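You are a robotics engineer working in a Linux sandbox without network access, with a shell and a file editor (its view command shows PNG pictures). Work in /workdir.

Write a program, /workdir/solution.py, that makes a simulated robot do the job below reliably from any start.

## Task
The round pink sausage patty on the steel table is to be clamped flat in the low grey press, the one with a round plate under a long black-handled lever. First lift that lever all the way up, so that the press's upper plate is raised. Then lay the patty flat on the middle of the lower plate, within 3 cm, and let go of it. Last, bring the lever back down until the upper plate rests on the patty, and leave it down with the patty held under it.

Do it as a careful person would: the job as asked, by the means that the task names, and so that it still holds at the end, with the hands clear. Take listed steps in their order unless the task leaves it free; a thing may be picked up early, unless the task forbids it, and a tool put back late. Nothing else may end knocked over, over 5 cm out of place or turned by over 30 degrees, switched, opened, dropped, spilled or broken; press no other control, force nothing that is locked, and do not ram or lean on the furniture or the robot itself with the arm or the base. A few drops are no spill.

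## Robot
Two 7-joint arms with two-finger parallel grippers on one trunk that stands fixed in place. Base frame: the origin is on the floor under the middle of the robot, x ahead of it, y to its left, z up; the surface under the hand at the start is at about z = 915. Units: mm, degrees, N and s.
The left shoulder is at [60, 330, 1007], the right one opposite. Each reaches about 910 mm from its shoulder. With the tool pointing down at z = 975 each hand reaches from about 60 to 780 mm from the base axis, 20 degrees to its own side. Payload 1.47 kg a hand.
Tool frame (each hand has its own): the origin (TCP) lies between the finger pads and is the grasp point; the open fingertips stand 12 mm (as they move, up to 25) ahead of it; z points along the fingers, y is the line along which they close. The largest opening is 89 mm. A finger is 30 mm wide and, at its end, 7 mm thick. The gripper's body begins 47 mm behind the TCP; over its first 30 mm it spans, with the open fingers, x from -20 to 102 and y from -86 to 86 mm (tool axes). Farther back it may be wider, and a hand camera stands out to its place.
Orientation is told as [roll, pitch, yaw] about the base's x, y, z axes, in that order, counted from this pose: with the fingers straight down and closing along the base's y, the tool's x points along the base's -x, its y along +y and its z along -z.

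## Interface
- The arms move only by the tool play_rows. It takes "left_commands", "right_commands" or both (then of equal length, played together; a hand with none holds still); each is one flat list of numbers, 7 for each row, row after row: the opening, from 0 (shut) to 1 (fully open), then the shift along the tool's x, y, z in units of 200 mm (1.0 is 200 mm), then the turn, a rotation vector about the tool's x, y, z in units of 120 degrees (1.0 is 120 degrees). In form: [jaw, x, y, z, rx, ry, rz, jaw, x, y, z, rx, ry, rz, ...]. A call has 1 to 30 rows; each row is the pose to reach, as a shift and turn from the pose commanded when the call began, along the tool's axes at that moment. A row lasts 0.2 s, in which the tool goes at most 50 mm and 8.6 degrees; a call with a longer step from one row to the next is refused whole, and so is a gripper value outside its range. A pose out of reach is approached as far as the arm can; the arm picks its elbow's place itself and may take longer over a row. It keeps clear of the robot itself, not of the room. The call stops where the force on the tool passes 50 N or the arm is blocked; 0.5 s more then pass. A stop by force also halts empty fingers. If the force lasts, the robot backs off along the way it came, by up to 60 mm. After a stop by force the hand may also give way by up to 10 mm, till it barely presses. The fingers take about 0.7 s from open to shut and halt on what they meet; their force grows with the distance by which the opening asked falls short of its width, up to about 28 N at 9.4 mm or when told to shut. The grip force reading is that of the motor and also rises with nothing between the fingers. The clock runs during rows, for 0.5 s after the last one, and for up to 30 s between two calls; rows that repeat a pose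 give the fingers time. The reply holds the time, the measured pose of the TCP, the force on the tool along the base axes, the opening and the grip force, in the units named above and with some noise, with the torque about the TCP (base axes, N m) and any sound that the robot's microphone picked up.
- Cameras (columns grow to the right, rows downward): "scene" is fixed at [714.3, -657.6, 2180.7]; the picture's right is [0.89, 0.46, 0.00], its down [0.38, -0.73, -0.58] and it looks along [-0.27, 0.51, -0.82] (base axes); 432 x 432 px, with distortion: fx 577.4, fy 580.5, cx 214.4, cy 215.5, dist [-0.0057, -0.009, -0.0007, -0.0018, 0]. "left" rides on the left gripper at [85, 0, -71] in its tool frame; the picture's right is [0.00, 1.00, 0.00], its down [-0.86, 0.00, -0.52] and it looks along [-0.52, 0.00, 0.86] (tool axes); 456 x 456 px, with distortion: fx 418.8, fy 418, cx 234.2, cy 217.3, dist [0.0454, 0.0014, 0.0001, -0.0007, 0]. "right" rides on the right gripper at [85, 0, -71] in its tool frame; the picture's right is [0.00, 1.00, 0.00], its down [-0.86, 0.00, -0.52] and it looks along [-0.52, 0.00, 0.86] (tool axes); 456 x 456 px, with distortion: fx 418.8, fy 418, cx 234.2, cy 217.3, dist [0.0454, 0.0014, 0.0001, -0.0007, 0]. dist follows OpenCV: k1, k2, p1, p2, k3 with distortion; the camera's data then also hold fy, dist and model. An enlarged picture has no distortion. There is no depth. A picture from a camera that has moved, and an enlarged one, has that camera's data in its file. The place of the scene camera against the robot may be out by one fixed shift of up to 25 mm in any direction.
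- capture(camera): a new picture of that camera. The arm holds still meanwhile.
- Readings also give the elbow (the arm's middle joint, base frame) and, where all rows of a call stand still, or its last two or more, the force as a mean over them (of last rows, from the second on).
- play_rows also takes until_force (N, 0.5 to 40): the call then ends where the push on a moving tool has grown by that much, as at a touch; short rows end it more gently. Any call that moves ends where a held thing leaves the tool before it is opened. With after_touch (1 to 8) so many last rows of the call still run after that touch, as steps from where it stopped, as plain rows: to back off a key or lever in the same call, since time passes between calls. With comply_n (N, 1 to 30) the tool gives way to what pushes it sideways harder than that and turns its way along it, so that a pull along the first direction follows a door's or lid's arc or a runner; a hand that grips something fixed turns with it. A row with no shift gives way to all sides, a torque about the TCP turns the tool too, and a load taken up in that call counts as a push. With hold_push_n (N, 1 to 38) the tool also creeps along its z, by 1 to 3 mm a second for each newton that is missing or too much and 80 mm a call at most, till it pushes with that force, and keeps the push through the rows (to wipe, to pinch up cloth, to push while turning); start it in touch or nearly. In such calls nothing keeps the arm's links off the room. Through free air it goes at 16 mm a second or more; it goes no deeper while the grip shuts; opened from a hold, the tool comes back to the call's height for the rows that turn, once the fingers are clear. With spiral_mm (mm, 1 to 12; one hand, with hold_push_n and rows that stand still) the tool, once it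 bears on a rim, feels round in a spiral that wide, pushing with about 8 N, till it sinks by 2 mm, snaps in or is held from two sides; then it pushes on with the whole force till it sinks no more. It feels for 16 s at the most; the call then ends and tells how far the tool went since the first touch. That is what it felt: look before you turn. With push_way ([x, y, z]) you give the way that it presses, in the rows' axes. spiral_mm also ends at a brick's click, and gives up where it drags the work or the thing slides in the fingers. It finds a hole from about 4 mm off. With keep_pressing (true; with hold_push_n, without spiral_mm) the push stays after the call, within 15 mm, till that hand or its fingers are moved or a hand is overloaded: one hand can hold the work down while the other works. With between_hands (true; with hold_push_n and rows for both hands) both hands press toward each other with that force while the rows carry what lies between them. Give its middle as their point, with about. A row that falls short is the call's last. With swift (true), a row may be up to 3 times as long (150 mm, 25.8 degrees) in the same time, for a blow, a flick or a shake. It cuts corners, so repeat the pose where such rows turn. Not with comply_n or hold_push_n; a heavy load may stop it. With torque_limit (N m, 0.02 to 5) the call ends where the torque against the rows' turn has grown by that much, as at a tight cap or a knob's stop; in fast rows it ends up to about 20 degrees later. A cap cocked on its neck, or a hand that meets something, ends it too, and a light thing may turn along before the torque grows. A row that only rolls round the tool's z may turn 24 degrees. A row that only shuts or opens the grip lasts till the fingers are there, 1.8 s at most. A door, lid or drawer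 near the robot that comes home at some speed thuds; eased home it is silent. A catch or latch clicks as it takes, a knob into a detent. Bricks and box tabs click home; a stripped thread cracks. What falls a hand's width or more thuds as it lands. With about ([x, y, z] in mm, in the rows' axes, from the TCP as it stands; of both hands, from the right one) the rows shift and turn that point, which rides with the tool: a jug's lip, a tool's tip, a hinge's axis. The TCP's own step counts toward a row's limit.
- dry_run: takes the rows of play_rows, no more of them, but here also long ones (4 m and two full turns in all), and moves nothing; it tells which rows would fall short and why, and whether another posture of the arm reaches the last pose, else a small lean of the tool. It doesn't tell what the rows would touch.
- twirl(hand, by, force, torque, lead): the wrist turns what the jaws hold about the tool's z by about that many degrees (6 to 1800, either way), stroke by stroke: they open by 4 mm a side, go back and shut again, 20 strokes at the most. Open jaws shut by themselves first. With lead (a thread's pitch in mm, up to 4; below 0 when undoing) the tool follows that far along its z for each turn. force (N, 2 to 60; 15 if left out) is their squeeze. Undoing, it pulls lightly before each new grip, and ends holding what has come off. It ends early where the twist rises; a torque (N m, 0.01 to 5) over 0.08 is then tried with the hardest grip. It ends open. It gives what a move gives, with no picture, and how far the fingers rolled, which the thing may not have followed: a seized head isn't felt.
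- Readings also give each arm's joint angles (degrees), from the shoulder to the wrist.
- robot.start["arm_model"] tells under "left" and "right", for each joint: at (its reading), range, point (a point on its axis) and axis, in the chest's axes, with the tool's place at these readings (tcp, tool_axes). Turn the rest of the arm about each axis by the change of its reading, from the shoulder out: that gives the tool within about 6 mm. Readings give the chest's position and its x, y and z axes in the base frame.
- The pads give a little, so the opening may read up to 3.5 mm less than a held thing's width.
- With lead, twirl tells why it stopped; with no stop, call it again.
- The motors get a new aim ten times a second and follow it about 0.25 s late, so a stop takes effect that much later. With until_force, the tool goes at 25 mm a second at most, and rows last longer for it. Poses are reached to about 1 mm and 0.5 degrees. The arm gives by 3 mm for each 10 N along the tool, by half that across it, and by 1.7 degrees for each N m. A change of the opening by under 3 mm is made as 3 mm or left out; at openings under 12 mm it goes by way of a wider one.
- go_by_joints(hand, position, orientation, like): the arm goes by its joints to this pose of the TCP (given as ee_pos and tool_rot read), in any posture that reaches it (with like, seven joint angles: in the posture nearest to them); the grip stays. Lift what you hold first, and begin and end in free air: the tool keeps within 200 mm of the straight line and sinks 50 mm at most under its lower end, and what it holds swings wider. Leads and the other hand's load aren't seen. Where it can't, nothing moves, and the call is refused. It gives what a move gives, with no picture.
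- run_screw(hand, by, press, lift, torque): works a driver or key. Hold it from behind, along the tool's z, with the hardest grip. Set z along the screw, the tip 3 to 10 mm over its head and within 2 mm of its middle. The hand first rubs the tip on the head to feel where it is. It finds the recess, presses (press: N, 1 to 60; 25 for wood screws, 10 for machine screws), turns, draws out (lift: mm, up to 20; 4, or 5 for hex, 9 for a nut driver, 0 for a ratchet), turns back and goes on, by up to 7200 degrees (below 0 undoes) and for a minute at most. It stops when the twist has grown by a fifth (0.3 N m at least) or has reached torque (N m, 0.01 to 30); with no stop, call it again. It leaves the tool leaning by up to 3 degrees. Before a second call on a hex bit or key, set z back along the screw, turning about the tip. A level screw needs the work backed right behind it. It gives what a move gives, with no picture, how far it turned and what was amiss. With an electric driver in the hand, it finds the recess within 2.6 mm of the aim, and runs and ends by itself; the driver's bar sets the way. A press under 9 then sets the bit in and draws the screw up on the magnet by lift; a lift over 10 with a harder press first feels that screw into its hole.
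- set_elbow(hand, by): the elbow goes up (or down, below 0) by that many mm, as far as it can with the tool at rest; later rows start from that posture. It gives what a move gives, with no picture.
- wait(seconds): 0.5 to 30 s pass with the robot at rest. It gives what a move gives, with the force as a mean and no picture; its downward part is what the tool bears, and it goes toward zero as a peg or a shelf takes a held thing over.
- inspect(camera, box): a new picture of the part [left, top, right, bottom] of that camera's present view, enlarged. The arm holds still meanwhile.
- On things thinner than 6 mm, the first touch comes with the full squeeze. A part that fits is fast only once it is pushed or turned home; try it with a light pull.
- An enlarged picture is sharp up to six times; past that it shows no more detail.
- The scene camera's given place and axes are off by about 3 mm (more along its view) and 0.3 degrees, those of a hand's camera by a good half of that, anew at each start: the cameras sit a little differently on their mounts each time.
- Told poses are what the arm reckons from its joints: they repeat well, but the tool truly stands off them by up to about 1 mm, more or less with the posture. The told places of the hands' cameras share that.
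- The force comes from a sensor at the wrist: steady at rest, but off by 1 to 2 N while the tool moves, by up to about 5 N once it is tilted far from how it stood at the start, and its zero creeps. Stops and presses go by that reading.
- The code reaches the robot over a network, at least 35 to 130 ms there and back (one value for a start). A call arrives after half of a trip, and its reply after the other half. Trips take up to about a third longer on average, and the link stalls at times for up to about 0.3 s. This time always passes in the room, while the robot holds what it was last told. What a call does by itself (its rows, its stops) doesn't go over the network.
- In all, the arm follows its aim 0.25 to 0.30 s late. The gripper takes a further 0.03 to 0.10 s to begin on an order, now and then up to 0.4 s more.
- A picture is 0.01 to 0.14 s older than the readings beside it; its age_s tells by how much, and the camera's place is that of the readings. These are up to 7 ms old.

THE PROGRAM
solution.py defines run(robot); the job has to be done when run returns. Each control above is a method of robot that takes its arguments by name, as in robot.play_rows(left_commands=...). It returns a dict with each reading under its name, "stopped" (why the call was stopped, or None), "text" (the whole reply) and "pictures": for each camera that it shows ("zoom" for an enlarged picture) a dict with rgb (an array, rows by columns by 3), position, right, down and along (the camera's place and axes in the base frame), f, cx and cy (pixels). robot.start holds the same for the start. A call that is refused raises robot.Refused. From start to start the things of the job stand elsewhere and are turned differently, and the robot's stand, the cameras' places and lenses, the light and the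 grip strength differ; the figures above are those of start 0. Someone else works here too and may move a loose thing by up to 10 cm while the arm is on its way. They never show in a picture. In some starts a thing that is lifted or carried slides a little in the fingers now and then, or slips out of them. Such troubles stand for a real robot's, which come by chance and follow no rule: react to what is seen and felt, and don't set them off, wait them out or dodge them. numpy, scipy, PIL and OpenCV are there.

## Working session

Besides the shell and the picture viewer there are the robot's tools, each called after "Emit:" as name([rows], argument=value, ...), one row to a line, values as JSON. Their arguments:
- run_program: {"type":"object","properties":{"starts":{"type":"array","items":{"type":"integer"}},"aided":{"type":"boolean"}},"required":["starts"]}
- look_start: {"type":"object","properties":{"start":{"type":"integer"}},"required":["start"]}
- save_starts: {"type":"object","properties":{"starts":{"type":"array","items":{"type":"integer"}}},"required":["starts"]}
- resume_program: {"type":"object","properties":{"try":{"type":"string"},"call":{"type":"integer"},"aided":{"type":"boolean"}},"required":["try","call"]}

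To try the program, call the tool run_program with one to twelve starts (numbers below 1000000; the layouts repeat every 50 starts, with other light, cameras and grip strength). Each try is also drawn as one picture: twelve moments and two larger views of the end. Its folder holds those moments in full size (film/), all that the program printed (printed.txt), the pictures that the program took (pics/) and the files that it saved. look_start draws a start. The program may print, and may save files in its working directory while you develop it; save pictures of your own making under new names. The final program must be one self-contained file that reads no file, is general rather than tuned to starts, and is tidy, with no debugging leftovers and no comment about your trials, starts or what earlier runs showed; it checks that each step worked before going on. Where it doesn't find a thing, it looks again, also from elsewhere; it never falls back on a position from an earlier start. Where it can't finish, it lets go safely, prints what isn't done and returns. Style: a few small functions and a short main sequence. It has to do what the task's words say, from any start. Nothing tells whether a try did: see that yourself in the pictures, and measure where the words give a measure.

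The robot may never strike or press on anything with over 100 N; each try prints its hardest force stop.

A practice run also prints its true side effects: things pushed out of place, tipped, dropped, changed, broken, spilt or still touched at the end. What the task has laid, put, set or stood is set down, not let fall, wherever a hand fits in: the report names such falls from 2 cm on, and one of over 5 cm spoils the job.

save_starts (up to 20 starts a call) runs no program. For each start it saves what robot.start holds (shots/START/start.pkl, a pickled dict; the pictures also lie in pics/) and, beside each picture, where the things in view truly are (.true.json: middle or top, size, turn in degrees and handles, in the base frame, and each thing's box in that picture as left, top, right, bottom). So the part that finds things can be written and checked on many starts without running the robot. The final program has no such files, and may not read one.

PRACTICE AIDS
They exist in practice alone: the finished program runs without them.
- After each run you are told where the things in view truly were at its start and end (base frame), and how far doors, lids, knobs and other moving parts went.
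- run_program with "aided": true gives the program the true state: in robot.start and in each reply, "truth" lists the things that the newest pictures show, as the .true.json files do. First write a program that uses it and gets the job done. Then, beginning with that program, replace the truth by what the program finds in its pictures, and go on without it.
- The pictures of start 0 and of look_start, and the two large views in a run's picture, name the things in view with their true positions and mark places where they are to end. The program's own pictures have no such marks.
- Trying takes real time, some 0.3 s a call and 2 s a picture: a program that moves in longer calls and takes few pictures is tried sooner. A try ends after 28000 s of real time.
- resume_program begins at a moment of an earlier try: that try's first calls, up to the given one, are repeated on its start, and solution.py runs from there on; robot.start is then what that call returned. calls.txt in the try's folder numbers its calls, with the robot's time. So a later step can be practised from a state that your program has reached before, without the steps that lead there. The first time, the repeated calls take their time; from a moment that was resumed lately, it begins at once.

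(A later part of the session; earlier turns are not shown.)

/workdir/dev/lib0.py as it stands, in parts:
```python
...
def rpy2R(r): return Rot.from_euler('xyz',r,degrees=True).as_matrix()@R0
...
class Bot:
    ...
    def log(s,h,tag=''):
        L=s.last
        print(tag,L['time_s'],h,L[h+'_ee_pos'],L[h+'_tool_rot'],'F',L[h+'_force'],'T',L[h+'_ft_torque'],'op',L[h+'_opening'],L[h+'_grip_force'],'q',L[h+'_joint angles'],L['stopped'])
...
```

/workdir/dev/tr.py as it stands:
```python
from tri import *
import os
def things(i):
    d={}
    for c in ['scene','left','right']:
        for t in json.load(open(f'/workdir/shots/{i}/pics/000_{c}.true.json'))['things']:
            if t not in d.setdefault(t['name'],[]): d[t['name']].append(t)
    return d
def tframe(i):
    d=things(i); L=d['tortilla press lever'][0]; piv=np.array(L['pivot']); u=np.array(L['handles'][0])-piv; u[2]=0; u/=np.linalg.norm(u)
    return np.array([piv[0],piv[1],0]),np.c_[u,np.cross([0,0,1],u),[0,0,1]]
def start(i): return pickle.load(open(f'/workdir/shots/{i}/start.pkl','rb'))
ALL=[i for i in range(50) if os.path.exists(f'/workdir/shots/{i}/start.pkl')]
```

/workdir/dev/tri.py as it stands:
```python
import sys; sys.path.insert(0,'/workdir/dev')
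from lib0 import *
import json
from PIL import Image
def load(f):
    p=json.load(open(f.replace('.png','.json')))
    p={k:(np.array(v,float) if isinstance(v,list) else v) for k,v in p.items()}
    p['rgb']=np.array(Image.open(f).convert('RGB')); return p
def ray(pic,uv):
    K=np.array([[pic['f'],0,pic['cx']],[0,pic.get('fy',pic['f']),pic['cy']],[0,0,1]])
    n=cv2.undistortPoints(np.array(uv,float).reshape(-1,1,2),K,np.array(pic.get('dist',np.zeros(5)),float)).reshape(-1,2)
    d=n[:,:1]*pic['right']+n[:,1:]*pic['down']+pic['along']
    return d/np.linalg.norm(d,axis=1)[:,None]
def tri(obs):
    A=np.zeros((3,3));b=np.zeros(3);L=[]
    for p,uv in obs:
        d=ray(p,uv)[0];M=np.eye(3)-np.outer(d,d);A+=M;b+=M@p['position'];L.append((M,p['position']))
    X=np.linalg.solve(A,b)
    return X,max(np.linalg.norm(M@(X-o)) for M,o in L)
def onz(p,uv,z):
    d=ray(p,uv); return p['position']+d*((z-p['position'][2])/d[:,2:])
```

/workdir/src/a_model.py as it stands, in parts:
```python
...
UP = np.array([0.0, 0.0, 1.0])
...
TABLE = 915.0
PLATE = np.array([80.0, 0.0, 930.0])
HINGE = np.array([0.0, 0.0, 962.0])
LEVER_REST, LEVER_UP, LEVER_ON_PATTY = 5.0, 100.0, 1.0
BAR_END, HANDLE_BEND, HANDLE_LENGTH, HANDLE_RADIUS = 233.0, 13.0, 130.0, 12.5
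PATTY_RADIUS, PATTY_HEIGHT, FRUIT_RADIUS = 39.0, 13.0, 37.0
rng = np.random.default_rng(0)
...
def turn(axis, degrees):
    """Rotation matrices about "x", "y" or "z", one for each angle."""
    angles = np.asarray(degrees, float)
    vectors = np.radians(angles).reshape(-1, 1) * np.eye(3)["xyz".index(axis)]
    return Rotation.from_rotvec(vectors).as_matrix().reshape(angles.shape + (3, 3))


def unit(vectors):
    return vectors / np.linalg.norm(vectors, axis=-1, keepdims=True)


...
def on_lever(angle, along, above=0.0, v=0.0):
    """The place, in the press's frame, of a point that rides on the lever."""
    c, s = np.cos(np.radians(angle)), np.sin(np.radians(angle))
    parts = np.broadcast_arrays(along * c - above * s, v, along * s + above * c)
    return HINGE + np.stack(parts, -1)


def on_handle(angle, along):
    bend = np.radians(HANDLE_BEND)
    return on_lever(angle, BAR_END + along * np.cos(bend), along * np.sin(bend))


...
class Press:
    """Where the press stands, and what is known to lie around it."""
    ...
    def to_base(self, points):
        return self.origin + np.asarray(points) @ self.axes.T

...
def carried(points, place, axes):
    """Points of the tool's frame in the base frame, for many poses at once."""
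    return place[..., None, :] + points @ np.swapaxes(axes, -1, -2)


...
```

View /workdir/pics/patties.png

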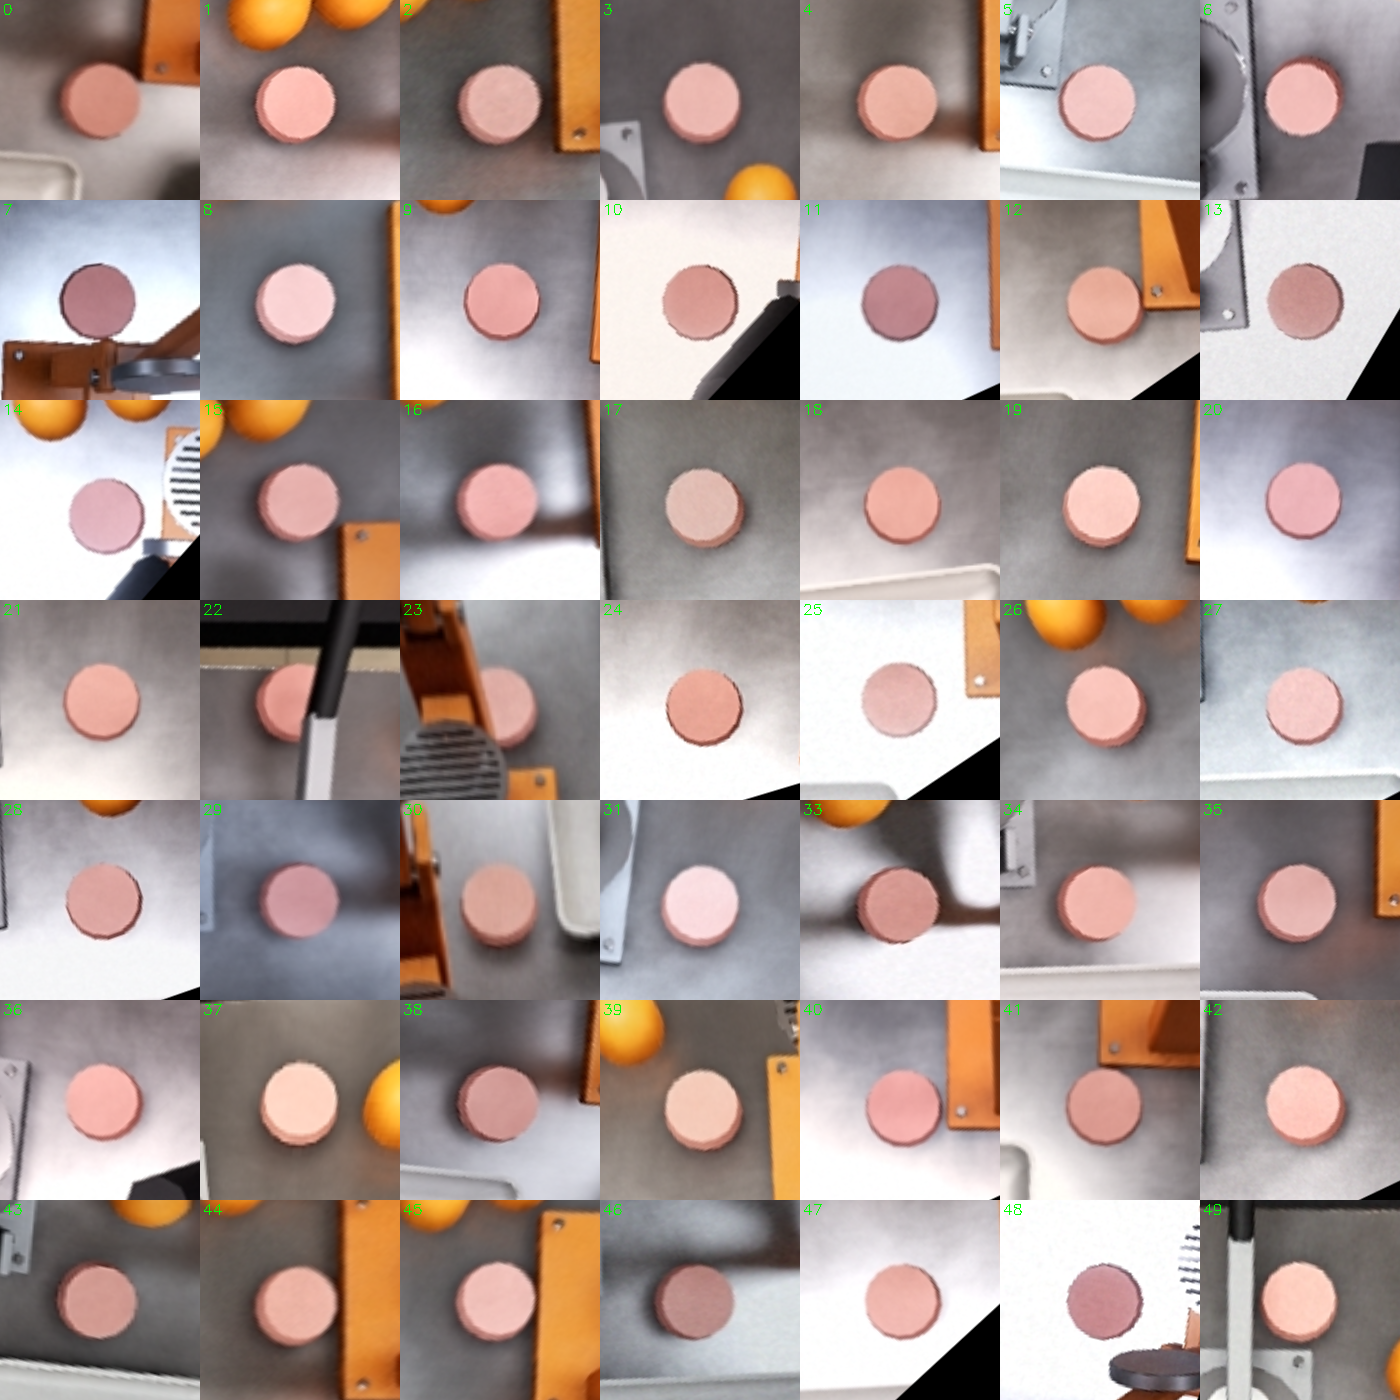

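```bash
cd /workdir; cat > src/b_vision.py <<'E'


# ---------------------------------------------------------------- seeing

def project(picture, points):
    """Row and column at which a picture shows points of the base frame."""
    frame = np.array([picture["right"], picture["down"], picture["along"]])
    x, y, depth = np.moveaxis((points - picture["position"]) @ frame.T, -1, 0)
    x, y = x / np.maximum(depth, 1), y / np.maximum(depth, 1)
    k1, k2, p1, p2 = picture.get("dist", np.zeros(4))[:4]
    square = np.minimum(x * x + y * y, 1)
    gain = 1 + (k1 + k2 * square) * square + 2 * (p1 * y + p2 * x)
    return np.array([picture["cy"] + picture.get("fy", picture["f"]) * (y * gain + p1 * square),
                     picture["cx"] + picture["f"] * (x * gain + p2 * square)])


def sample(image, pixels):
    return map_coordinates(image, pixels, order=1)


def blur(image, picture, place, size):
    """The image smoothed over a length that is measured at the given place."""
    pixels = size * picture["f"] / np.linalg.norm(place - picture["position"])
    return cv2.GaussianBlur(image, (0, 0), max(pixels, 0.7))


def brightness(picture):
    return np.log(picture["rgb"].max(2).astype(np.float32) + 20)


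def pinkness(picture):
    red, green, blue = np.moveaxis(picture["rgb"].astype(np.float32), 2, 0)
    not_orange = np.minimum((red - green - 1.3 * (green - blue)) / 10, (blue - 0.35 * red) / 10)
    return ((red - green) / (red + 40) / 0.2).clip(0, 1) * not_orange.clip(0, 1)


def orangeness(picture):
    red, green, blue = np.moveaxis(picture["rgb"].astype(np.float32), 2, 0)
    return (np.minimum(red - green, green - blue) / (red + 40) / 0.25).clip(0, 1)


def grid(*ranges):
    return np.stack(np.meshgrid(*ranges, indexing="ij"), -1).reshape(-1, len(ranges))


def ring(radius, count):
    return turn("z", np.arange(count) * 360 / count) @ [radius, 0, 0]


def posed(stands, points):
    """Points of the press's frame in the base frame, for rows of the press's x, y and yaw."""
    return carried(points, stands * [1, 1, 0], turn("z", stands[:, 2]))


def edge_match(picture, image, places, ways):
    """How well the image's edges run along the given ways at these places."""
    pixels = project(picture, places)
    along = project(picture, places + unit(ways)) - pixels
    along /= np.maximum(np.hypot(*along), 1e-6)
    slope = [sample(part, pixels) for part in np.gradient(image)]
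    across = np.abs(slope[0] * along[1] - slope[1] * along[0])
    lengthwise = np.abs(slope[0] * along[0] + slope[1] * along[1])
    return (np.sqrt(across) - np.sqrt(lengthwise)).mean(-1)


def rod_match(picture, image, axis):
    """How well the image shows both sides of a part of the lever, given as points on its axis."""
    way = axis[..., -1:, :] - axis[..., :1, :]
    across = HANDLE_RADIUS * unit(np.cross(way, axis - picture["position"]))
    return edge_match(picture, image, np.concatenate([axis + across, axis - across], -2), way)


def lever_axes(angle):
    return on_lever(angle, np.linspace(50, 220, 8)), on_handle(angle, np.linspace(10, 120, 8))


def press_match(picture, image, stands):
    """How well the image shows the closed press at each stand; every part of it has to show."""
    corners = np.array([[-41, -74.5, 925], [169, -74.5, 925], [169, 74.5, 925], [-41, 74.5, 925]])
    sides = np.roll(corners, 1, 0) - corners
    outline = (corners + np.linspace(0.07, 0.93, 8)[:, None, None] * sides).reshape(-1, 3)
    rim, turned = ring(PLATE_RADIUS, 24), stands * [0, 0, 1]
    parts = [edge_match(picture, image, posed(stands, outline), posed(turned, np.tile(sides, (8, 1)))),
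             edge_match(picture, image, posed(stands, PLATE + rim), posed(turned, np.cross(UP, rim)))]
    parts += [rod_match(picture, image, posed(stands, axis)) for axis in lever_axes(LEVER_REST)]
    return np.sqrt(np.maximum(parts, 0)).mean(0) ** 2


def press_guesses(picture):
    """Stands at which a dark handle would lie at the end of a brighter bar."""
    handle = on_handle(LEVER_REST, np.array([65, 15, 115]))
    bar = on_lever(LEVER_REST, np.array([218, 170, 120, 60]), 8)
    image = blur(brightness(picture), picture, WORK_MIDDLE, 3)
    spots = grid(np.arange(50, 1150, 6), np.arange(-600, 600, 6), [handle[0, 2]])
    level = sample(image, project(picture, spots))
    spots = spots[(level > 0) & (level < np.percentile(level[level > 0], 45))]
    found = []
    for yaw in np.arange(0, 360, 1.5):
        shifts = (np.r_[handle, bar] - handle[0]) @ turn("z", yaw).T
        level = sample(image, project(picture, spots[:, None] + shifts))
        contrast = np.minimum(np.median(level[:, 3:], 1) - level[:, :3].max(1), level[:, 3] - level[:, 1])
        hinges = spots[(contrast > 0.65) & (level.min(1) > 0), :2] - turn("z", yaw)[:2, 0] * handle[0, 0]
        hinges = hinges[(hinges[:, 0] > 250) & (np.hypot(*hinges.T) < 950)]
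        found.append(np.c_[hinges, np.full(len(hinges), yaw)])
    return np.concatenate(found)


def fit_press(picture, stands):
    """The press that matches best at or near the given stands, or None if it doesn't show."""
    if not len(stands):
        return None
    for size in (4, 4, 2.5, 2.5, 1.5, 1, 1):
        image = blur(brightness(picture), picture, WORK_MIDDLE, size)
        batches = np.array_split(stands, len(stands) // 2000 + 1)
        match = np.concatenate([press_match(picture, image, batch) for batch in batches])
        best = stands[np.argsort(-match)[:12]]
        steps = rng.normal(0, 0.6 * size, (480, 3)) * [1, 1, 0.3]
        steps[:, :2] -= 120 * np.radians(steps[:, 2:]) * turn("z", best[0, 2])[:2, 1]
        stands = np.r_[best, np.tile(best, (40, 1)) + steps]
    press = Press(*best[0]); press.match = match.max()
    return press


def lever_angle(picture, press):
    """The angle at which a picture shows the lever, or None."""
    angles = np.arange(-4, 108, 0.5)
    image = blur(brightness(picture), picture, WORK_MIDDLE, 2.5)
    bar, handle = (press.to_base(axis) for axis in lever_axes(angles[:, None]))
    light, dark = (np.median(sample(image, project(picture, axis)), 1) for axis in (bar, handle))
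    match = (rod_match(picture, image, bar) + rod_match(picture, image, handle)) * (light > dark) * (dark > 0)
    return angles[match.argmax()] if match.max() > 0.2 else None


def disc_match(picture, image, centres, radius, height, width):
    """How clearly the image steps down at the outline of a disc that stands at each centre."""
    out = ring(1, 36)
    far_side = (picture["position"] - centres) @ out.T < radius
    rim = centres[:, None] + radius * out + height * far_side[..., None] * UP
    deep, inner, outer = (sample(image, project(picture, rim + d * out)) for d in (-14, -width, width))
    return np.sqrt((np.minimum(inner, deep + 0.15) - outer).clip(0.02, 0.6) / 0.6).mean(1)


def find_disc(picture, image, centres, radius, height):
    """The best place for a disc, at or near the given centres, and how clearly it shows there."""
    fill = sample(blur(image, picture, centres.mean(0), 15), project(picture, centres))
    centres = centres[fill >= min(0.1, fill.max())]
    for width in (5, 3, 2, 2):
        smooth = blur(image, picture, centres.mean(0), width / 2)
        match = disc_match(picture, smooth, centres, radius, height, width)
        best = centres[match.argmax()]
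        centres = best + grid(*[np.linspace(-1, 1, 13) * width] * 2, [0])
    return best, disc_match(picture, smooth, best[None], radius, height, 4)[0]
E
sed -i 's/HANDLE_RADIUS = 233.0, 13.0, 130.0, 12.5/HANDLE_RADIUS = 233.0, 13.0, 130.0, 11.8/; s/^PLATE = np.array(\[80.0, 0.0, 930.0\])/WORK_MIDDLE = np.array([520.0, 0.0, TABLE])\nPLATE, PLATE_RADIUS = np.array([80.0, 0.0, 930.0]), 72.0/' src/a_model.py
cd dev; cat > v1.py <<'E'
from tr import *
import time
for f in 'a_model b_vision c_plan'.split(): exec(open(f'/workdir/src/{f}.py').read())
np.set_printoptions(suppress=True,precision=1,linewidth=170)
def truepose(i):
    o,A=tframe(i); return np.array([o[0],o[1],np.degrees(np.arctan2(A[1,0],A[0,0]))])
E
cat > v2.py <<'E'
from v1 import *
res={}
for i in map(int,sys.argv[2:]) if sys.argv[2:] else ALL[int(sys.argv[1])::2]:
    pic=start(i)['pictures']['scene']; t=time.time()
    c=press_guesses(pic)
    P=fit_press(pic,c); p=P.stand; e=p-truepose(i); e[2]=(e[2]+180)%360-180; t=time.time()-t
    far=c[(np.linalg.norm(c[:,:2]-p[:2],axis=1)>60)|(np.abs((c[:,2]-p[2]+180)%360-180)>20)]
    P2=fit_press(pic,far)
    print(i,len(c),e,f'{P.match:.3f} second {P2.match if P2 else 0:.3f} t {t:.1f} lever',lever_angle(pic,P),flush=True); res[i]=p
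pickle.dump(res,open(f'scenefit{sys.argv[1]}.pkl','wb'))
E
export OMP_NUM_THREADS=1; python3 v2.py 0 > v2a.txt & python3 v2.py 1 > v2b.txt; wait; sort -n v2a.txt v2b.txt
cat > v3.py <<'E'
from v1 import *
tp=truepose(2)
for f in '004_left 006_left 009_left 011_left 013_left 016_left 017_right 020_left 023_right 025_right'.split():
    pic=load(f'/workdir/runs/004_start2/pics/{f}.png')
    c=tp+rng.uniform(-1,1,(4000,3))*[40,40,3]
    P=fit_press(pic,c); print(f,P.stand-tp,f'{P.match:.3f}',lever_angle(pic,P))
import glob
for f in sorted(glob.glob('/workdir/runs/005_start2/pics/*scene.png')):
    pic=load(f); P=Press(*pickle.load(open('scenefit0.pkl','rb'))[2]); print(f,lever_angle(pic,P))
E
python3 v3.py
```

```text
0 24819 [ 8.1 15.1  0.7] 0.199 second 0.083 t 5.6 lever 5.0
1 21050 [ 4.2 10.5  0.1] 0.264 second 0.082 t 3.7 lever 4.5
2 24118 [-16.   -3.8  -0.1] 0.277 second 0.127 t 3.8 lever 5.0
3 27712 [ 9.2 10.6 -0.7] 0.210 second 0.071 t 3.3 lever 8.5
4 32225 [ -0.2 -11.2  -0.1] 0.232 second 0.096 t 3.1 lever 5.0
5 31874 [-22.4  13.5   1.3] 0.236 second 0.088 t 3.4 lever 5.0
6 24722 [11.  -3.3 -0.1] 0.304 second 0.102 t 3.3 lever 5.0
7 24352 [12.8 -0.4 -0.2] 0.286 second 0.108 t 4.2 lever 5.0
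8 21379 [ 8.2 -2.1  0.6] 0.245 second 0.097 t 2.3 lever 5.0
9 38255 [-20.2  10.4  -0.9] 0.230 second 0.098 t 2.9 lever 4.5
10 31881 [ 8.5 11.6 -0.6] 0.249 second 0.095 t 2.6 lever 4.5
11 37245 [-10.8  13.3  -0.3] 0.196 second 0.091 t 2.8 lever 5.0
12 23150 [-10.7   0.8  -0.2] 0.234 second 0.108 t 2.5 lever 5.0
13 19733 [ 6.1 -9.2 -0.6] 0.241 second 0.081 t 2.1 lever 4.5
14 37767 [15.5  3.2 -0.5] 0.199 second 0.111 t 2.8 lever 4.5
15 26296 [-15.8  -1.4   0.1] 0.244 second 0.072 t 2.2 lever 4.5
16 24037 [  1.9 -13.5   0.2] 0.219 second 0.092 t 2.2 lever 4.5
17 22151 [-4.3  7.8 -0.7] 0.269 second 0.130 t 2.5 lever 5.5
18 30542 [ 9.   7.  -1.2] 0.223 second 0.091 t 4.3 lever 6.0
19 28637 [-21.5   2.8  -0.9] 0.278 second 0.089 t 3.9 lever 6.0
20 34718 [11.1  1.1 -0.8] 0.202 second 0.079 t 4.4 lever 6.0
21 34411 [ -4.8 -18.2  -0.6] 0.211 second 0.118 t 3.6 lever 5.5
22 22757 [-14.7  -1.9  -0.1] 0.230 second 0.110 t 4.8 lever 5.0
23 33322 [-17.5  -4.5  -0. ] 0.264 second 0.102 t 4.0 lever 5.0
24 34310 [ 0.6 -0.1 -0.8] 0.206 second 0.106 t 5.6 lever 5.0
25 41360 [12.   2.1  0.5] 0.189 second 0.150 t 6.2 lever 5.0
26 22139 [-29.5  -7.    1. ] 0.228 second 0.084 t 4.9 lever 5.0
27 26585 [-17.5  17.3  -1. ] 0.218 second 0.071 t 5.5 lever 5.0
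28 34490 [  7.  -13.1  -0.5] 0.228 second 0.123 t 5.6 lever 4.5
29 38058 [-4.5 17.1  0.1] 0.236 second 0.102 t 5.8 lever 5.0
30 33934 [ 5.4  8.2 -0.2] 0.280 second 0.115 t 6.2 lever 5.0
31 18790 [-7.  18.5  0.4] 0.231 second 0.114 t 4.4 lever 0.0
33 27239 [ 7.7  1.  -0.2] 0.231 second 0.083 t 4.7 lever 4.5
34 29792 [ 9.9 -5.4 -0.2] 0.234 second 0.110 t 4.8 lever 4.5
35 35486 [-14.4   9.5   1. ] 0.231 second 0.134 t 5.1 lever 6.5
36 29240 [ 4.1 13.9  0.5] 0.215 second 0.130 t 4.7 lever 5.0
37 15831 [  6.  -17.6  -0.4] 0.230 second 0.106 t 3.8 lever -4.0
38 41139 [11.   2.9 -0.2] 0.266 second 0.073 t 5.4 lever 5.0
39 19005 [ 11.1 -15.9  -0.9] 0.285 second 0.115 t 4.9 lever 5.5
40 27925 [-19.1  -8.1  -1.2] 0.197 second 0.078 t 5.5 lever 8.0
41 29684 [-26.8   2.   -1.1] 0.211 second 0.081 t 4.6 lever 5.0
42 23929 [  0.6 -29.6  -0.4] 0.214 second 0.091 t 4.6 lever 5.5
43 45856 [-19.6  -1.3   0.1] 0.275 second 0.103 t 4.4 lever 5.0
44 23112 [ 1.1 19.   0.2] 0.238 second 0.069 t 2.7 lever 5.0
45 31514 [-6.5 27.9  1.6] 0.221 second 0.096 t 3.3 lever 5.5
46 29444 [-11.1  -6.1   0.2] 0.208 second 0.088 t 3.0 lever 5.5
47 26702 [ 5.2  9.2 -1. ] 0.185 second 0.081 t 3.3 lever 5.0
48 22069 [-19.4  -5.8  -0.2] 0.264 second 0.087 t 2.8 lever 4.5
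49 29330 [ -0.6 -20.9  -1.4] 0.222 second 0.076 t 2.6 lever -0.5
004_left [ 0.2 -0.1  0.1] 0.256 5.0
006_left [-0.3  0.1  0.1] 0.223 4.5
009_left [-0.7 -1.1 -0.1] 0.292 5.0
011_left [ 2.  -1.  -0.3] 0.254 5.0
013_left [0.1 4.3 1.1] 0.164 5.0
016_left [-0.7  2.9  0.6] 0.154 None
017_right [ 25.6 -38.5   2.6] 0.016 None
020_left [12.2 14.4 -2.3] 0.000 None
023_right [51.8 -1.6  3.5] 0.007 None
025_right [ 2.6 -1.5  0.3] 0.238 5.0
/workdir/runs/005_start2/pics/000_scene.png 5.0
/workdir/runs/005_start2/pics/017_scene.png 56.5
/workdir/runs/005_start2/pics/022_scene.png 56.5
/workdir/runs/005_start2/pics/031_scene.png 94.0
/workdir/runs/005_start2/pics/033_scene.png 100.0
/workdir/runs/005_start2/pics/038_scene.png 100.0
/workdir/runs/005_start2/pics/040_scene.png 100.0
```

```bash
cd /workdir; cat >> src/b_vision.py <<'E'


def on_bench(press, step):
    """Places on the table within the arms' reach."""
    places = press.to_base(grid(np.arange(-370, 310, step), np.arange(-640, 640, step), [TABLE]))
    return places[places[:, 0] < 950]


def find_patty(picture, press, near=None, within=0.0):
    """The middle of the patty's underside, or None if the picture doesn't show it."""
    steps = np.arange(-within, within + 1, 4)
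    places = on_bench(press, 4) if near is None else near + grid(steps, steps, [0])
    place, clarity = find_disc(picture, pinkness(picture), places, PATTY_RADIUS, PATTY_HEIGHT)
    return place, clarity


def find_fruit(picture, press):
    """The places of the orange halves."""
    places, image, found = on_bench(press, 4), orangeness(picture), []
    for _ in range(4):
        place, clarity = find_disc(picture, image, places, FRUIT_RADIUS, FRUIT_RADIUS / 3)
        found.append((place, clarity))
        places = places[np.linalg.norm(places - place, axis=1) > 1.8 * FRUIT_RADIUS]
    return found
E
cd dev; cat > v6.py <<'E'
from v1 import *
fits={**pickle.load(open('scenefit0.pkl','rb')),**pickle.load(open('scenefit1.pkl','rb'))}
for i in map(int,sys.argv[2:]) if sys.argv[2:] else ALL[int(sys.argv[1])::2]:
    s=start(i); d=things(i); c=np.r_[d['sausage patty'][0]['centre'][:2],915]; P=Press(*truepose(i)); t=time.time()
    pic=dict(s['pictures']['scene']); pic['position']=pic['position']+P.to_base(PLATE)-Press(*fits[i]).to_base(PLATE)
    p,m=find_patty(pic,P); t=time.time()-t
    pl=on_bench(P,4); pl=pl[np.linalg.norm(pl-p,axis=1)>70]; p2,m2=find_disc(pic,pinkness(pic),pl,39,13)
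    line=f'{i} {(p-c)[:2]} {m:.2f} 2nd {m2:.2f} t{t:.1f}'
    for cam in ('left','right'):
        hp=s['pictures'][cam]; px=project(hp,c)
        if px.min()<0 or px.max()>455: continue
        p,m=find_patty(hp,P,c+[30,-20,0],120); line+=f' | {cam} {(p-c)[:2]} {m:.2f}'
    O=np.array([np.r_[t['centre'][:2],915] for t in d.get('orange half',[])]).reshape(-1,3)
    line+='  fruit '+' '.join(f'{m:.2f}/{np.linalg.norm(O-p,axis=1).min() if len(O) else -1:.0f}' for p,m in find_fruit(pic,P))
    print(line,flush=True)
E
export OMP_NUM_THREADS=1; python3 v6.py 0 > v6a.txt & python3 v6.py 1 > v6b.txt; wait; sort -n v6a.txt v6b.txt
```

```text
0 [-0.5 -4.6] 0.84 2nd 0.46 t0.6 | left [-3.5 -0.3] 0.87  fruit 0.97/2 0.95/2 0.54/280 0.52/144
1 [-1.2 -1.2] 0.89 2nd 0.42 t0.3 | left [-1.5  1.8] 0.66 | right [-1.3  1.5] 0.86  fruit 0.86/2 0.81/3 0.55/320 0.53/167
2 [1.1 3.4] 0.79 2nd 0.42 t0.0 | left [-1.3 -0.3] 0.95  fruit 0.78/2 0.70/4 0.52/327 0.51/198
3 [-1.2  0.3] 0.91 2nd 0.44 t0.2  fruit 1.00/3 1.00/3 0.53/150 0.51/115
4 [ 2. -0.] 0.89 2nd 0.41 t0.2 | left [0.8 0.3] 0.74 | right [-2.7  1.3] 0.61  fruit 0.85/2 0.74/6 0.56/266 0.53/217
5 [ 2.7 -0.7] 0.96 2nd 0.42 t0.0 | right [3.7 1.8] 0.98  fruit 0.97/1 0.95/0 0.50/261 0.55/373
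6 [1.4 1.1] 0.96 2nd 0.57 t0.4 | left [ 1.2 -2.3] 0.61  fruit 1.00/2 0.32/898 0.31/496 0.28/846
7 [ 0.6 -4. ] 0.98 2nd 0.50 t0.0 | right [-1.3 -0.3] 0.97  fruit 0.96/-1 0.86/-1 0.52/-1 0.48/-1
8 [ 0.5 -0.1] 0.94 2nd 0.44 t0.1 | left [-1.7  3.5] 0.99 | right [-2.8  2.5] 0.70  fruit 0.79/1 0.76/2 0.57/331 0.50/269
9 [3.1 2.9] 1.00 2nd 0.43 t0.2 | left [-34.3  61.7] 0.37 | right [-81.5  15.3] 0.46  fruit 1.00/87 1.00/3 0.67/111 0.55/238
10 [1.6 2.8] 1.00 2nd 0.51 t0.5 | left [-7.3  1.2] 0.59  fruit 1.00/2 1.00/3 0.42/796 0.38/507
11 [0.5 0.9] 1.00 2nd 0.40 t0.1 | left [-2.5 -0.8] 0.99  fruit 1.00/1 1.00/3 0.58/302 0.52/183
12 [1.8 4.5] 0.99 2nd 0.61 t0.2 | left [-7.7  2.5] 0.87  fruit 0.92/3 0.89/4 0.52/199 0.52/255
13 [1.1 1.6] 0.96 2nd 0.44 t0.2 | left [-4.  -1.7] 0.56 | right [0.2 2.2] 0.96  fruit 1.00/2 0.83/3 0.34/439 0.31/722
14 [-0.8  0.8] 0.97 2nd 0.32 t0.0 | left [-2.8 -2. ] 1.00  fruit 1.00/2 1.00/2 0.27/161 0.25/167
15 [ 0.5 -1.9] 0.95 2nd 0.64 t0.2 | left [0.3 3.7] 0.66  fruit 0.89/1 0.88/2 0.53/191 0.54/413
16 [ 0.7 -1.8] 0.96 2nd 0.64 t0.1 | left [-0.3  1.7] 1.00  fruit 0.90/1 0.89/1 0.58/343 0.54/214
17 [3.9 3.7] 0.92 2nd 0.55 t0.0 | left [-4.  14.2] 0.40 | right [-3.  0.] 0.99  fruit 0.71/250 0.72/7 0.60/8 0.49/237
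18 [3.7 2.9] 0.99 2nd 0.50 t0.5 | left [-6. -3.] 0.61 | right [0.  2.3] 0.85  fruit 0.88/2 0.82/5 0.50/305 0.53/178
19 [1.  2.1] 0.94 2nd 0.54 t0.1 | left [-4.8 -0.3] 0.76 | right [2.  4.8] 0.71  fruit 0.80/2 0.77/3 0.54/272 0.52/151
20 [2.2 4. ] 1.00 2nd 0.36 t0.1 | left [-2.   0.5] 0.79 | right [-0.2  0. ] 0.99  fruit 1.00/3 1.00/4 0.66/93 0.57/225
21 [-0.3  0.6] 1.00 2nd 0.47 t0.4 | right [1.3 2.7] 0.98  fruit 1.00/4 0.90/6 0.56/217 0.52/218
22 [195.7 436.4] 0.65 2nd 0.67 t0.5 | right [-4.   2.8] 0.77  fruit 0.79/2 0.70/4 0.54/183 0.47/238
23 [ 3.3 -1.3] 0.71 2nd 0.38 t0.0 | right [1.  2.2] 0.85  fruit 1.00/-1 1.00/-1 0.67/-1 0.54/-1
24 [4.9 5.5] 1.00 2nd 0.48 t0.3 | left [-37.8  67.7] 0.34 | right [2.3 1.2] 0.54  fruit 0.98/4 0.97/5 0.54/276 0.57/292
25 [0.8 0.7] 0.93 2nd 0.44 t0.1 | left [ 0.3 -2.2] 0.84 | right [-89.5  20.3] 0.22  fruit 1.00/90 1.00/1 0.52/269 0.49/257
26 [2.3 4.9] 0.89 2nd 0.61 t0.1 | left [-2.8  2. ] 0.83 | right [0.2 0.2] 0.52  fruit 0.86/3 0.75/4 0.48/176 0.52/198
27 [2.4 3.3] 0.93 2nd 0.47 t0.0 | left [ 2.5 -3. ] 0.84 | right [ 2.8 -0.5] 0.95  fruit 0.99/4 1.00/3 0.53/229 0.54/196
28 [-1.5  1.8] 0.98 2nd 0.47 t0.4 | left [-0.2  1.2] 0.87  fruit 1.00/2 1.00/3 0.60/193 0.53/110
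29 [ 0.7 -2.9] 1.00 2nd 0.53 t0.1 | left [-1.  -4.7] 0.55 | right [8.3 5.8] 1.00  fruit 0.99/1 0.98/2 0.54/196 0.50/112
30 [ 2.4 -5. ] 0.94 2nd 0.55 t0.2 | left [91.5 29.3] 0.58 | right [3.8 2.8] 0.98  fruit 1.00/-1 1.00/-1 0.65/-1 0.50/-1
31 [1.7 1.3] 0.87 2nd 0.52 t0.1 | right [0.2 0.3] 1.00  fruit 0.79/4 0.80/3 0.51/272 0.48/155
33 [ 2.2 -0.2] 0.89 2nd 0.55 t0.1 | left [-1.7  1.3] 1.00  fruit 0.89/4 0.87/5 0.51/114 0.48/363
34 [-1.7  1. ] 0.98 2nd 0.56 t0.3 | left [-1.3 -1.8] 0.90  fruit 0.91/-1 0.90/-1 0.58/-1 0.54/-1
35 [ 4.2 -2.6] 0.90 2nd 0.39 t0.2 | left [-5.   3.5] 0.66  fruit 1.00/3 0.97/3 0.54/108 0.52/193
36 [-1.  -1.5] 0.96 2nd 0.53 t0.3 | right [-3.  -3.2] 1.00  fruit 1.00/2 0.83/2 0.42/875 0.35/148
37 [0.3 0.2] 0.87 2nd 0.62 t0.0  fruit 0.65/1 0.60/11 0.49/212 0.40/286
38 [0.6 1.8] 0.91 2nd 0.37 t0.1 | left [-5.2 67.2] 0.32 | right [-1.2 -4.5] 0.45  fruit 0.93/3 0.91/5 0.60/327 0.52/119
39 [6.1 4.4] 0.83 2nd 0.42 t0.1 | left [-0.5  0. ] 0.86 | right [5.3 3.7] 0.60  fruit 0.75/86 0.75/6 0.52/263 0.49/275
40 [4.8 2.9] 0.95 2nd 0.53 t0.2 | left [-5.   4.5] 0.82  fruit 1.00/2 0.99/3 0.51/180 0.51/325
41 [4.9 3.9] 0.96 2nd 0.44 t0.4 | left [65.8 57.8] 0.50  fruit 1.00/3 1.00/4 0.58/104 0.52/158
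42 [3.1 5.6] 0.97 2nd 0.57 t0.2 | left [1.7 4.8] 0.27 | right [-5.  -2.3] 0.98  fruit 0.76/6 0.76/5 0.54/242 0.47/218
43 [ 2.1 -3.7] 1.00 2nd 0.52 t0.1 | right [-0.3 -1.5] 1.00  fruit 0.94/91 0.93/3 0.54/321 0.52/407
44 [ 2.7 -2.7] 0.94 2nd 0.54 t0.1 | left [-6.  2.] 0.99  fruit 0.76/3 0.72/3 0.52/225 0.49/94
45 [ 2.4 -2.6] 0.96 2nd 0.48 t0.0 | left [-3.2 -1.3] 0.99  fruit 0.89/1 0.90/3 0.54/95 0.52/225
46 [ 0.3 -2.7] 1.00 2nd 0.62 t0.1 | left [-0.3  1. ] 0.72  fruit 0.88/1 0.86/3 0.53/182 0.50/416
47 [3.2 4. ] 0.97 2nd 0.56 t0.4 | left [-1.7  0.3] 0.89 | right [-40.5 -53.8] 0.39  fruit 1.00/3 1.00/5 0.52/152 0.54/123
48 [1.1 1.7] 0.97 2nd 0.53 t0.1 | left [-4.5 -2.2] 0.70 | right [-3.   1.2] 0.66  fruit 1.00/2 1.00/2 0.43/281 0.38/82
49 [-1.6  1.3] 0.98 2nd 0.44 t0.1 | right [0.5 1. ] 0.88  fruit 1.00/3 0.96/4 0.53/306 0.52/118
```

```bash
cd /workdir; python3 - <<'E'
s=open('src/b_vision.py').read()
a=s.index('def disc_match'); b=s.index('def on_bench')
s=s[:a]+'''def disc_steps(picture, image, centres, radius, height, width):
    """How far the image steps down along the outline of a disc that stands at each centre."""
    out = ring(1, 36)
    far_side = (picture["position"] - centres) @ out.T < radius
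    rim = centres[:, None] + radius * out + height * far_side[..., None] * UP
    deep, inner, outer = (sample(image, project(picture, rim + d * out)) for d in (-14, -width, width))
    return (np.minimum(inner, deep + 0.15) - outer).clip(0.05, 0.7)


def find_disc(picture, image, centres, radius, height):
    """The best place for a disc, at or near the given centres, and the share of its outline that shows."""
    fill = sample(blur(image, picture, centres.mean(0), 15), project(picture, centres))
    centres = centres[fill >= min(0.1, fill.max())]
    for width in (5, 3, 2, 2):
        smooth = blur(image, picture, centres.mean(0), width / 2)
        best = centres[disc_steps(picture, smooth, centres, radius, height, width).sum(1).argmax()]
        centres = best + grid(*[np.linspace(-1, 1, 13) * width] * 2, [0])
    return best, (disc_steps(picture, smooth, best[None], radius, height, 4) > 0.3).mean()


'''+s[b:]
s=s.replace("return (np.minimum(red - green, green - blue) / (red + 40) / 0.25).clip(0, 1)","return ((red - blue) / (red + 40) / 0.3 - 1).clip(0, 1) * (green > blue)")
open('src/b_vision.py','w').write(s)
E
cd dev; export OMP_NUM_THREADS=1; python3 v6.py 0 > v6a.txt & python3 v6.py 1 > v6b.txt; wait; sort -n v6a.txt v6b.txt
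cat > v7.py <<'E'
from v1 import *
# finger symmetry axis in the start pictures
out=[]
for i in ALL:
    s=start(i)
    for h in HANDS:
        pic=s['pictures'][h]; R=rpy2R(s[h+'_tool_rot']); t=np.array(s[h+'_ee_pos']); L=cv2.GaussianBlur(brightness(pic),(0,0),1)
        ys=np.arange(-8,8,.1); xs=np.linspace(-10,12,12); e=[]
        for sg in (-1,1):
            pts=np.array([[[x,sg*44.5+y,11] for y in ys] for x in xs])@R.T+t
            v=sample(L,project(pic,pts)).mean(0); g=-sg*np.gradient(v); e.append(ys[g.argmax()])
        out.append([np.mean(e),(e[1]-e[0])/2])
out=np.array(out); print(out[:,0].round(1)); print(out[:,1].round(1)); print(out.std(0))
E
python3 v7.py
```

```text
0 [-0.1 -4.4] 0.78 2nd 0.31 t0.4 | left [-3.8 -0.3] 0.81  fruit 0.92/3 0.94/2 0.50/270 0.42/144
1 [-1.2 -1.2] 1.00 2nd 0.31 t0.4 | left [-1.5  1.5] 0.53 | right [-1.7  0.7] 0.75  fruit 0.86/1 0.72/3 0.33/167 0.36/108
2 [1.2 3. ] 0.69 2nd 0.11 t0.1 | left [-3.  0.] 0.81  fruit 0.81/2 0.69/3 0.33/197 0.42/194
3 [-1.   0.3] 1.00 2nd 0.28 t0.2  fruit 1.00/2 1.00/2 0.33/151 0.36/115
4 [2.  0.1] 0.86 2nd 0.25 t0.2 | left [-0.2  0.2] 0.64 | right [-2.7  1.3] 0.53  fruit 0.86/2 0.72/3 0.47/262 0.36/216
5 [ 2.2 -0.2] 1.00 2nd 0.06 t0.0 | right [3.7 1.8] 1.00  fruit 1.00/1 1.00/1 0.44/371 0.31/261
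6 [1.6 1.1] 1.00 2nd 0.50 t0.3 | left [ 1.7 -2.2] 0.53  fruit 1.00/2 0.06/24 0.00/758 0.00/846
7 [ 0.6 -3. ] 0.97 2nd 0.36 t0.0 | right [-0.8 -0.8] 0.94  fruit 0.61/-1 0.53/-1 0.36/-1 0.31/-1
8 [0.5 0.1] 1.00 2nd 0.19 t0.1 | left [-5.  5.] 0.75 | right [-2.8  2.5] 0.64  fruit 0.92/0 0.92/1 0.33/336 0.39/213
9 [2.7 2.9] 1.00 2nd 0.22 t0.2 | left [-18.8  62. ] 0.14 | right [-67.7  19. ] 0.28  fruit 1.00/87 1.00/3 0.47/114 0.33/252
10 [1.6 2.6] 1.00 2nd 0.42 t0.3 | left [-8.   1.2] 0.44  fruit 1.00/3 1.00/3 0.06/184 0.03/125
11 [0.2 0.8] 1.00 2nd 0.25 t0.1 | left [-2.8 -0.8] 1.00  fruit 1.00/1 1.00/3 0.53/304 0.36/308
12 [2.  4.8] 1.00 2nd 0.53 t0.2 | left [-8.7  2.8] 0.81  fruit 1.00/4 0.89/5 0.42/255 0.36/197
13 [1.  0.2] 0.78 2nd 0.28 t0.2 | left [-4.5 -1.2] 0.47 | right [-0.2  1.8] 1.00  fruit 1.00/3 0.75/3 0.06/159 0.00/52
14 [-1.8 -0.2] 0.92 2nd 0.14 t0.0 | left [-1.5 -2.3] 1.00  fruit 1.00/2 1.00/2 0.08/167 0.00/53
15 [ 0.5 -1.9] 0.94 2nd 0.44 t0.2 | left [-1.7  4.2] 0.53  fruit 0.86/2 0.81/3 0.39/314 0.33/194
16 [ 0.5 -1.8] 0.94 2nd 0.42 t0.1 | left [-2.3  2.2] 0.89  fruit 0.89/1 0.89/1 0.33/344 0.39/212
17 [3.6 3.7] 0.94 2nd 0.39 t0.0 | left [-9.  15.5] 0.19 | right [-3.2  0. ] 1.00  fruit 0.81/8 0.58/249 0.61/9 0.33/237
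18 [3.7 2.8] 1.00 2nd 0.33 t0.4 | left [-6.5 -3.7] 0.50 | right [0.  2.7] 0.78  fruit 0.89/5 0.81/6 0.39/342 0.36/181
19 [0.8 2. ] 1.00 2nd 0.19 t0.1 | left [-5.7 -0.3] 0.61 | right [1.2 5.7] 0.61  fruit 0.89/2 0.86/3 0.33/312 0.31/272
20 [1.9 4. ] 1.00 2nd 0.31 t0.1 | left [-2.7  0.8] 0.72 | right [-0.2  0. ] 1.00  fruit 1.00/3 1.00/4 0.44/97 0.39/224
21 [-0.5  0.6] 1.00 2nd 0.33 t0.3 | right [1.5 2.3] 1.00  fruit 1.00/2 0.89/4 0.42/216 0.36/217
22 [ 0.7 -2. ] 0.67 2nd 0.44 t0.2 | right [-4.7  2.7] 0.69  fruit 0.81/1 0.61/1 0.33/187 0.28/427
23 [ 3.  -1.6] 0.61 2nd 0.25 t0.1 | right [1.2 1.8] 0.78  fruit 1.00/-1 1.00/-1 0.69/-1 0.44/-1
24 [4.4 5.7] 1.00 2nd 0.39 t0.3 | left [-46.8  70.7] 0.22 | right [2.3 1. ] 0.42  fruit 1.00/5 1.00/6 0.42/276 0.36/291
25 [1.  0.4] 1.00 2nd 0.22 t0.1 | left [ 0.5 -2.7] 0.78 | right [-95.2  18.8] 0.03  fruit 1.00/1 1.00/90 0.33/292 0.25/245
26 [2.6 5.1] 0.81 2nd 0.53 t0.1 | left [-2.8  2.3] 0.78 | right [0.5 0.2] 0.39  fruit 0.89/4 0.72/6 0.36/177 0.33/194
27 [0.9 2.3] 0.75 2nd 0.31 t0.0 | left [ 3.8 -3.2] 0.78 | right [ 2.8 -0.3] 0.94  fruit 1.00/4 1.00/4 0.42/227 0.36/194
28 [-2.3  1.4] 1.00 2nd 0.31 t0.2 | left [-0.3  1.3] 0.78  fruit 1.00/2 1.00/3 0.56/193 0.39/112
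29 [ 0.7 -2.9] 1.00 2nd 0.39 t0.1 | left [-1.2 -4.5] 0.44 | right [8.3 5.8] 1.00  fruit 1.00/1 1.00/2 0.36/192 0.22/258
30 [ 2.6 -4.8] 0.97 2nd 0.42 t0.1 | left [0.3 0.7] 0.53 | right [3.8 3. ] 0.97  fruit 1.00/-1 1.00/-1 0.72/-1 0.39/-1
31 [1.9 1.4] 0.97 2nd 0.17 t0.1 | right [0.2 0.3] 1.00  fruit 0.92/3 0.86/3 0.33/311 0.33/272
33 [2.5 2.1] 0.86 2nd 0.39 t0.1 | left [-3.2  1.8] 0.92  fruit 0.86/3 0.86/3 0.28/116 0.31/180
34 [-1.7  1. ] 1.00 2nd 0.36 t0.4 | left [-1.2 -2. ] 0.86  fruit 0.89/-1 0.89/-1 0.44/-1 0.47/-1
35 [ 4.3 -2.6] 0.83 2nd 0.17 t0.2 | left [-6.5  4. ] 0.56  fruit 1.00/3 1.00/4 0.39/110 0.36/192
36 [-1.  -1.6] 1.00 2nd 0.42 t0.3 | right [-3.2 -3.2] 1.00  fruit 1.00/2 0.75/1 0.00/102 0.00/80
37 [0.3 0.1] 0.94 2nd 0.42 t0.0  fruit 0.64/1 0.56/8 0.33/213 0.31/177
38 [0.9 2. ] 0.89 2nd 0.22 t0.2 | left [-10.8  67.3] 0.11 | right [-1.7 -4.2] 0.31  fruit 0.92/3 0.92/3 0.53/327 0.42/212
39 [5.9 4.4] 0.81 2nd 0.22 t0.1 | left [-0.2  0. ] 0.83 | right [5.7 3.8] 0.53  fruit 0.86/7 0.86/86 0.39/264 0.33/308
40 [5.2 3.1] 0.92 2nd 0.44 t0.2 | left [-4.7  4.7] 0.69  fruit 1.00/4 1.00/4 0.36/323 0.36/271
41 [4.8 3.6] 0.94 2nd 0.31 t0.2 | left [66.3 58.3] 0.17  fruit 1.00/4 1.00/5 0.39/222 0.42/100
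42 [3.2 5.5] 1.00 2nd 0.39 t0.2 | left [1.  5.2] 0.11 | right [-4.8 -2. ] 1.00  fruit 0.81/6 0.81/7 0.39/241 0.33/219
43 [ 2.1 -3.8] 1.00 2nd 0.36 t0.1 | right [-0.3 -1.7] 1.00  fruit 0.94/90 0.94/3 0.42/136 0.36/321
44 [ 2.7 -2.8] 0.92 2nd 0.19 t0.1 | left [-4.8  1.5] 0.97  fruit 0.78/3 0.69/1 0.39/97 0.33/224
45 [ 2.6 -2.8] 0.94 2nd 0.03 t0.0 | left [-2.7 -1.8] 1.00  fruit 0.97/4 0.97/3 0.36/98 0.33/225
46 [-0.  -2.7] 1.00 2nd 0.50 t0.1 | left [-0.3  1.3] 0.61  fruit 0.86/1 0.89/1 0.31/190 0.25/294
47 [2.2 2.7] 0.83 2nd 0.47 t0.2 | left [-1.2  0.3] 0.83 | right [-40.7 -54. ] 0.25  fruit 1.00/5 1.00/4 0.31/152 0.33/195
48 [ 0.8 -0.8] 0.72 2nd 0.42 t0.1 | left [-4.8 -2.3] 0.61 | right [-4.2  0.8] 0.56  fruit 1.00/2 1.00/2 0.28/310 0.17/256
49 [-1.6  1.3] 1.00 2nd 0.11 t0.0 | right [0.3 0. ] 0.83  fruit 1.00/2 1.00/3 0.33/304 0.39/214
[-0.8 -0.4  1.   1.7 -0.4  0.6  1.3 -2.1  1.8 -0.8  0.5  1.2  0.6  0.2  0.2  0.2  2.7  0.1 -1.8  0.1 -0.   1.1 -0.6  0.7  0.7  0.6 -0.4 -0.6 -0.9  1.2  1.1  1.3  1.1
 -0.4 -0.4 -1.6 -1.8  2.  -0.5  1.2 -0.4 -1.7  1.5 -0.1  0.9  2.6 -0.2  1.1 -0.  -0.3 -1.  -0.   1.2 -0.6 -2.7  1.7  0.7 -1.9  0.4  0.2  1.4  1.7  1.4 -0.2  0.7  0.7
  0.1  1.5  1.7  1.7  0.7  0.6  0.6  1.2 -0.  -1.7  2.1  2.5  1.4 -0.1 -0.3  1.4 -0.   1.8  0.5  1.2  1.1  2.  -0.9 -0.5  1.   1.1  1.5  0.8 -0.3  1.  -1.6  0.8]
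[ 0.4  0.5  0.4  2.4  1.2  1.6 -0.1  0.9  0.6 -0.3 -0.5  2.3 -0.4  2.  -0.1  1.6  0.1 -0.  -0.3 -1.1 -0.8  2.4 -0.4  3.1 -0.8  0.4 -0.5  0.7  0.5  1.5 -0.   1.5 -0.4
  3.1 -0.9  2.5  1.8  1.8 -0.2  1.8 -0.   0.9  1.   3.6  0.9  0.2 -1.2  1.   1.   0.6 -0.3  2.6  0.1  2.2 -0.9  0.5  0.2  0.9  0.7  2.8 -1.8  0.7 -0.8  2.  -1.3  0.7
  2.7  1.6 -1.2  1.5 -0.5  1.1 -1.2  1.6  0.3  0.5 -1.3  3.3  1.7  2.  -0.8  2.4 -1.   1.6 -1.   1.3 -1.9  1.1 -1.1  3.2 -0.2  1.2 -0.   0.6  1.   2.6  0.8  2.9]
[1.1 1.3]
```

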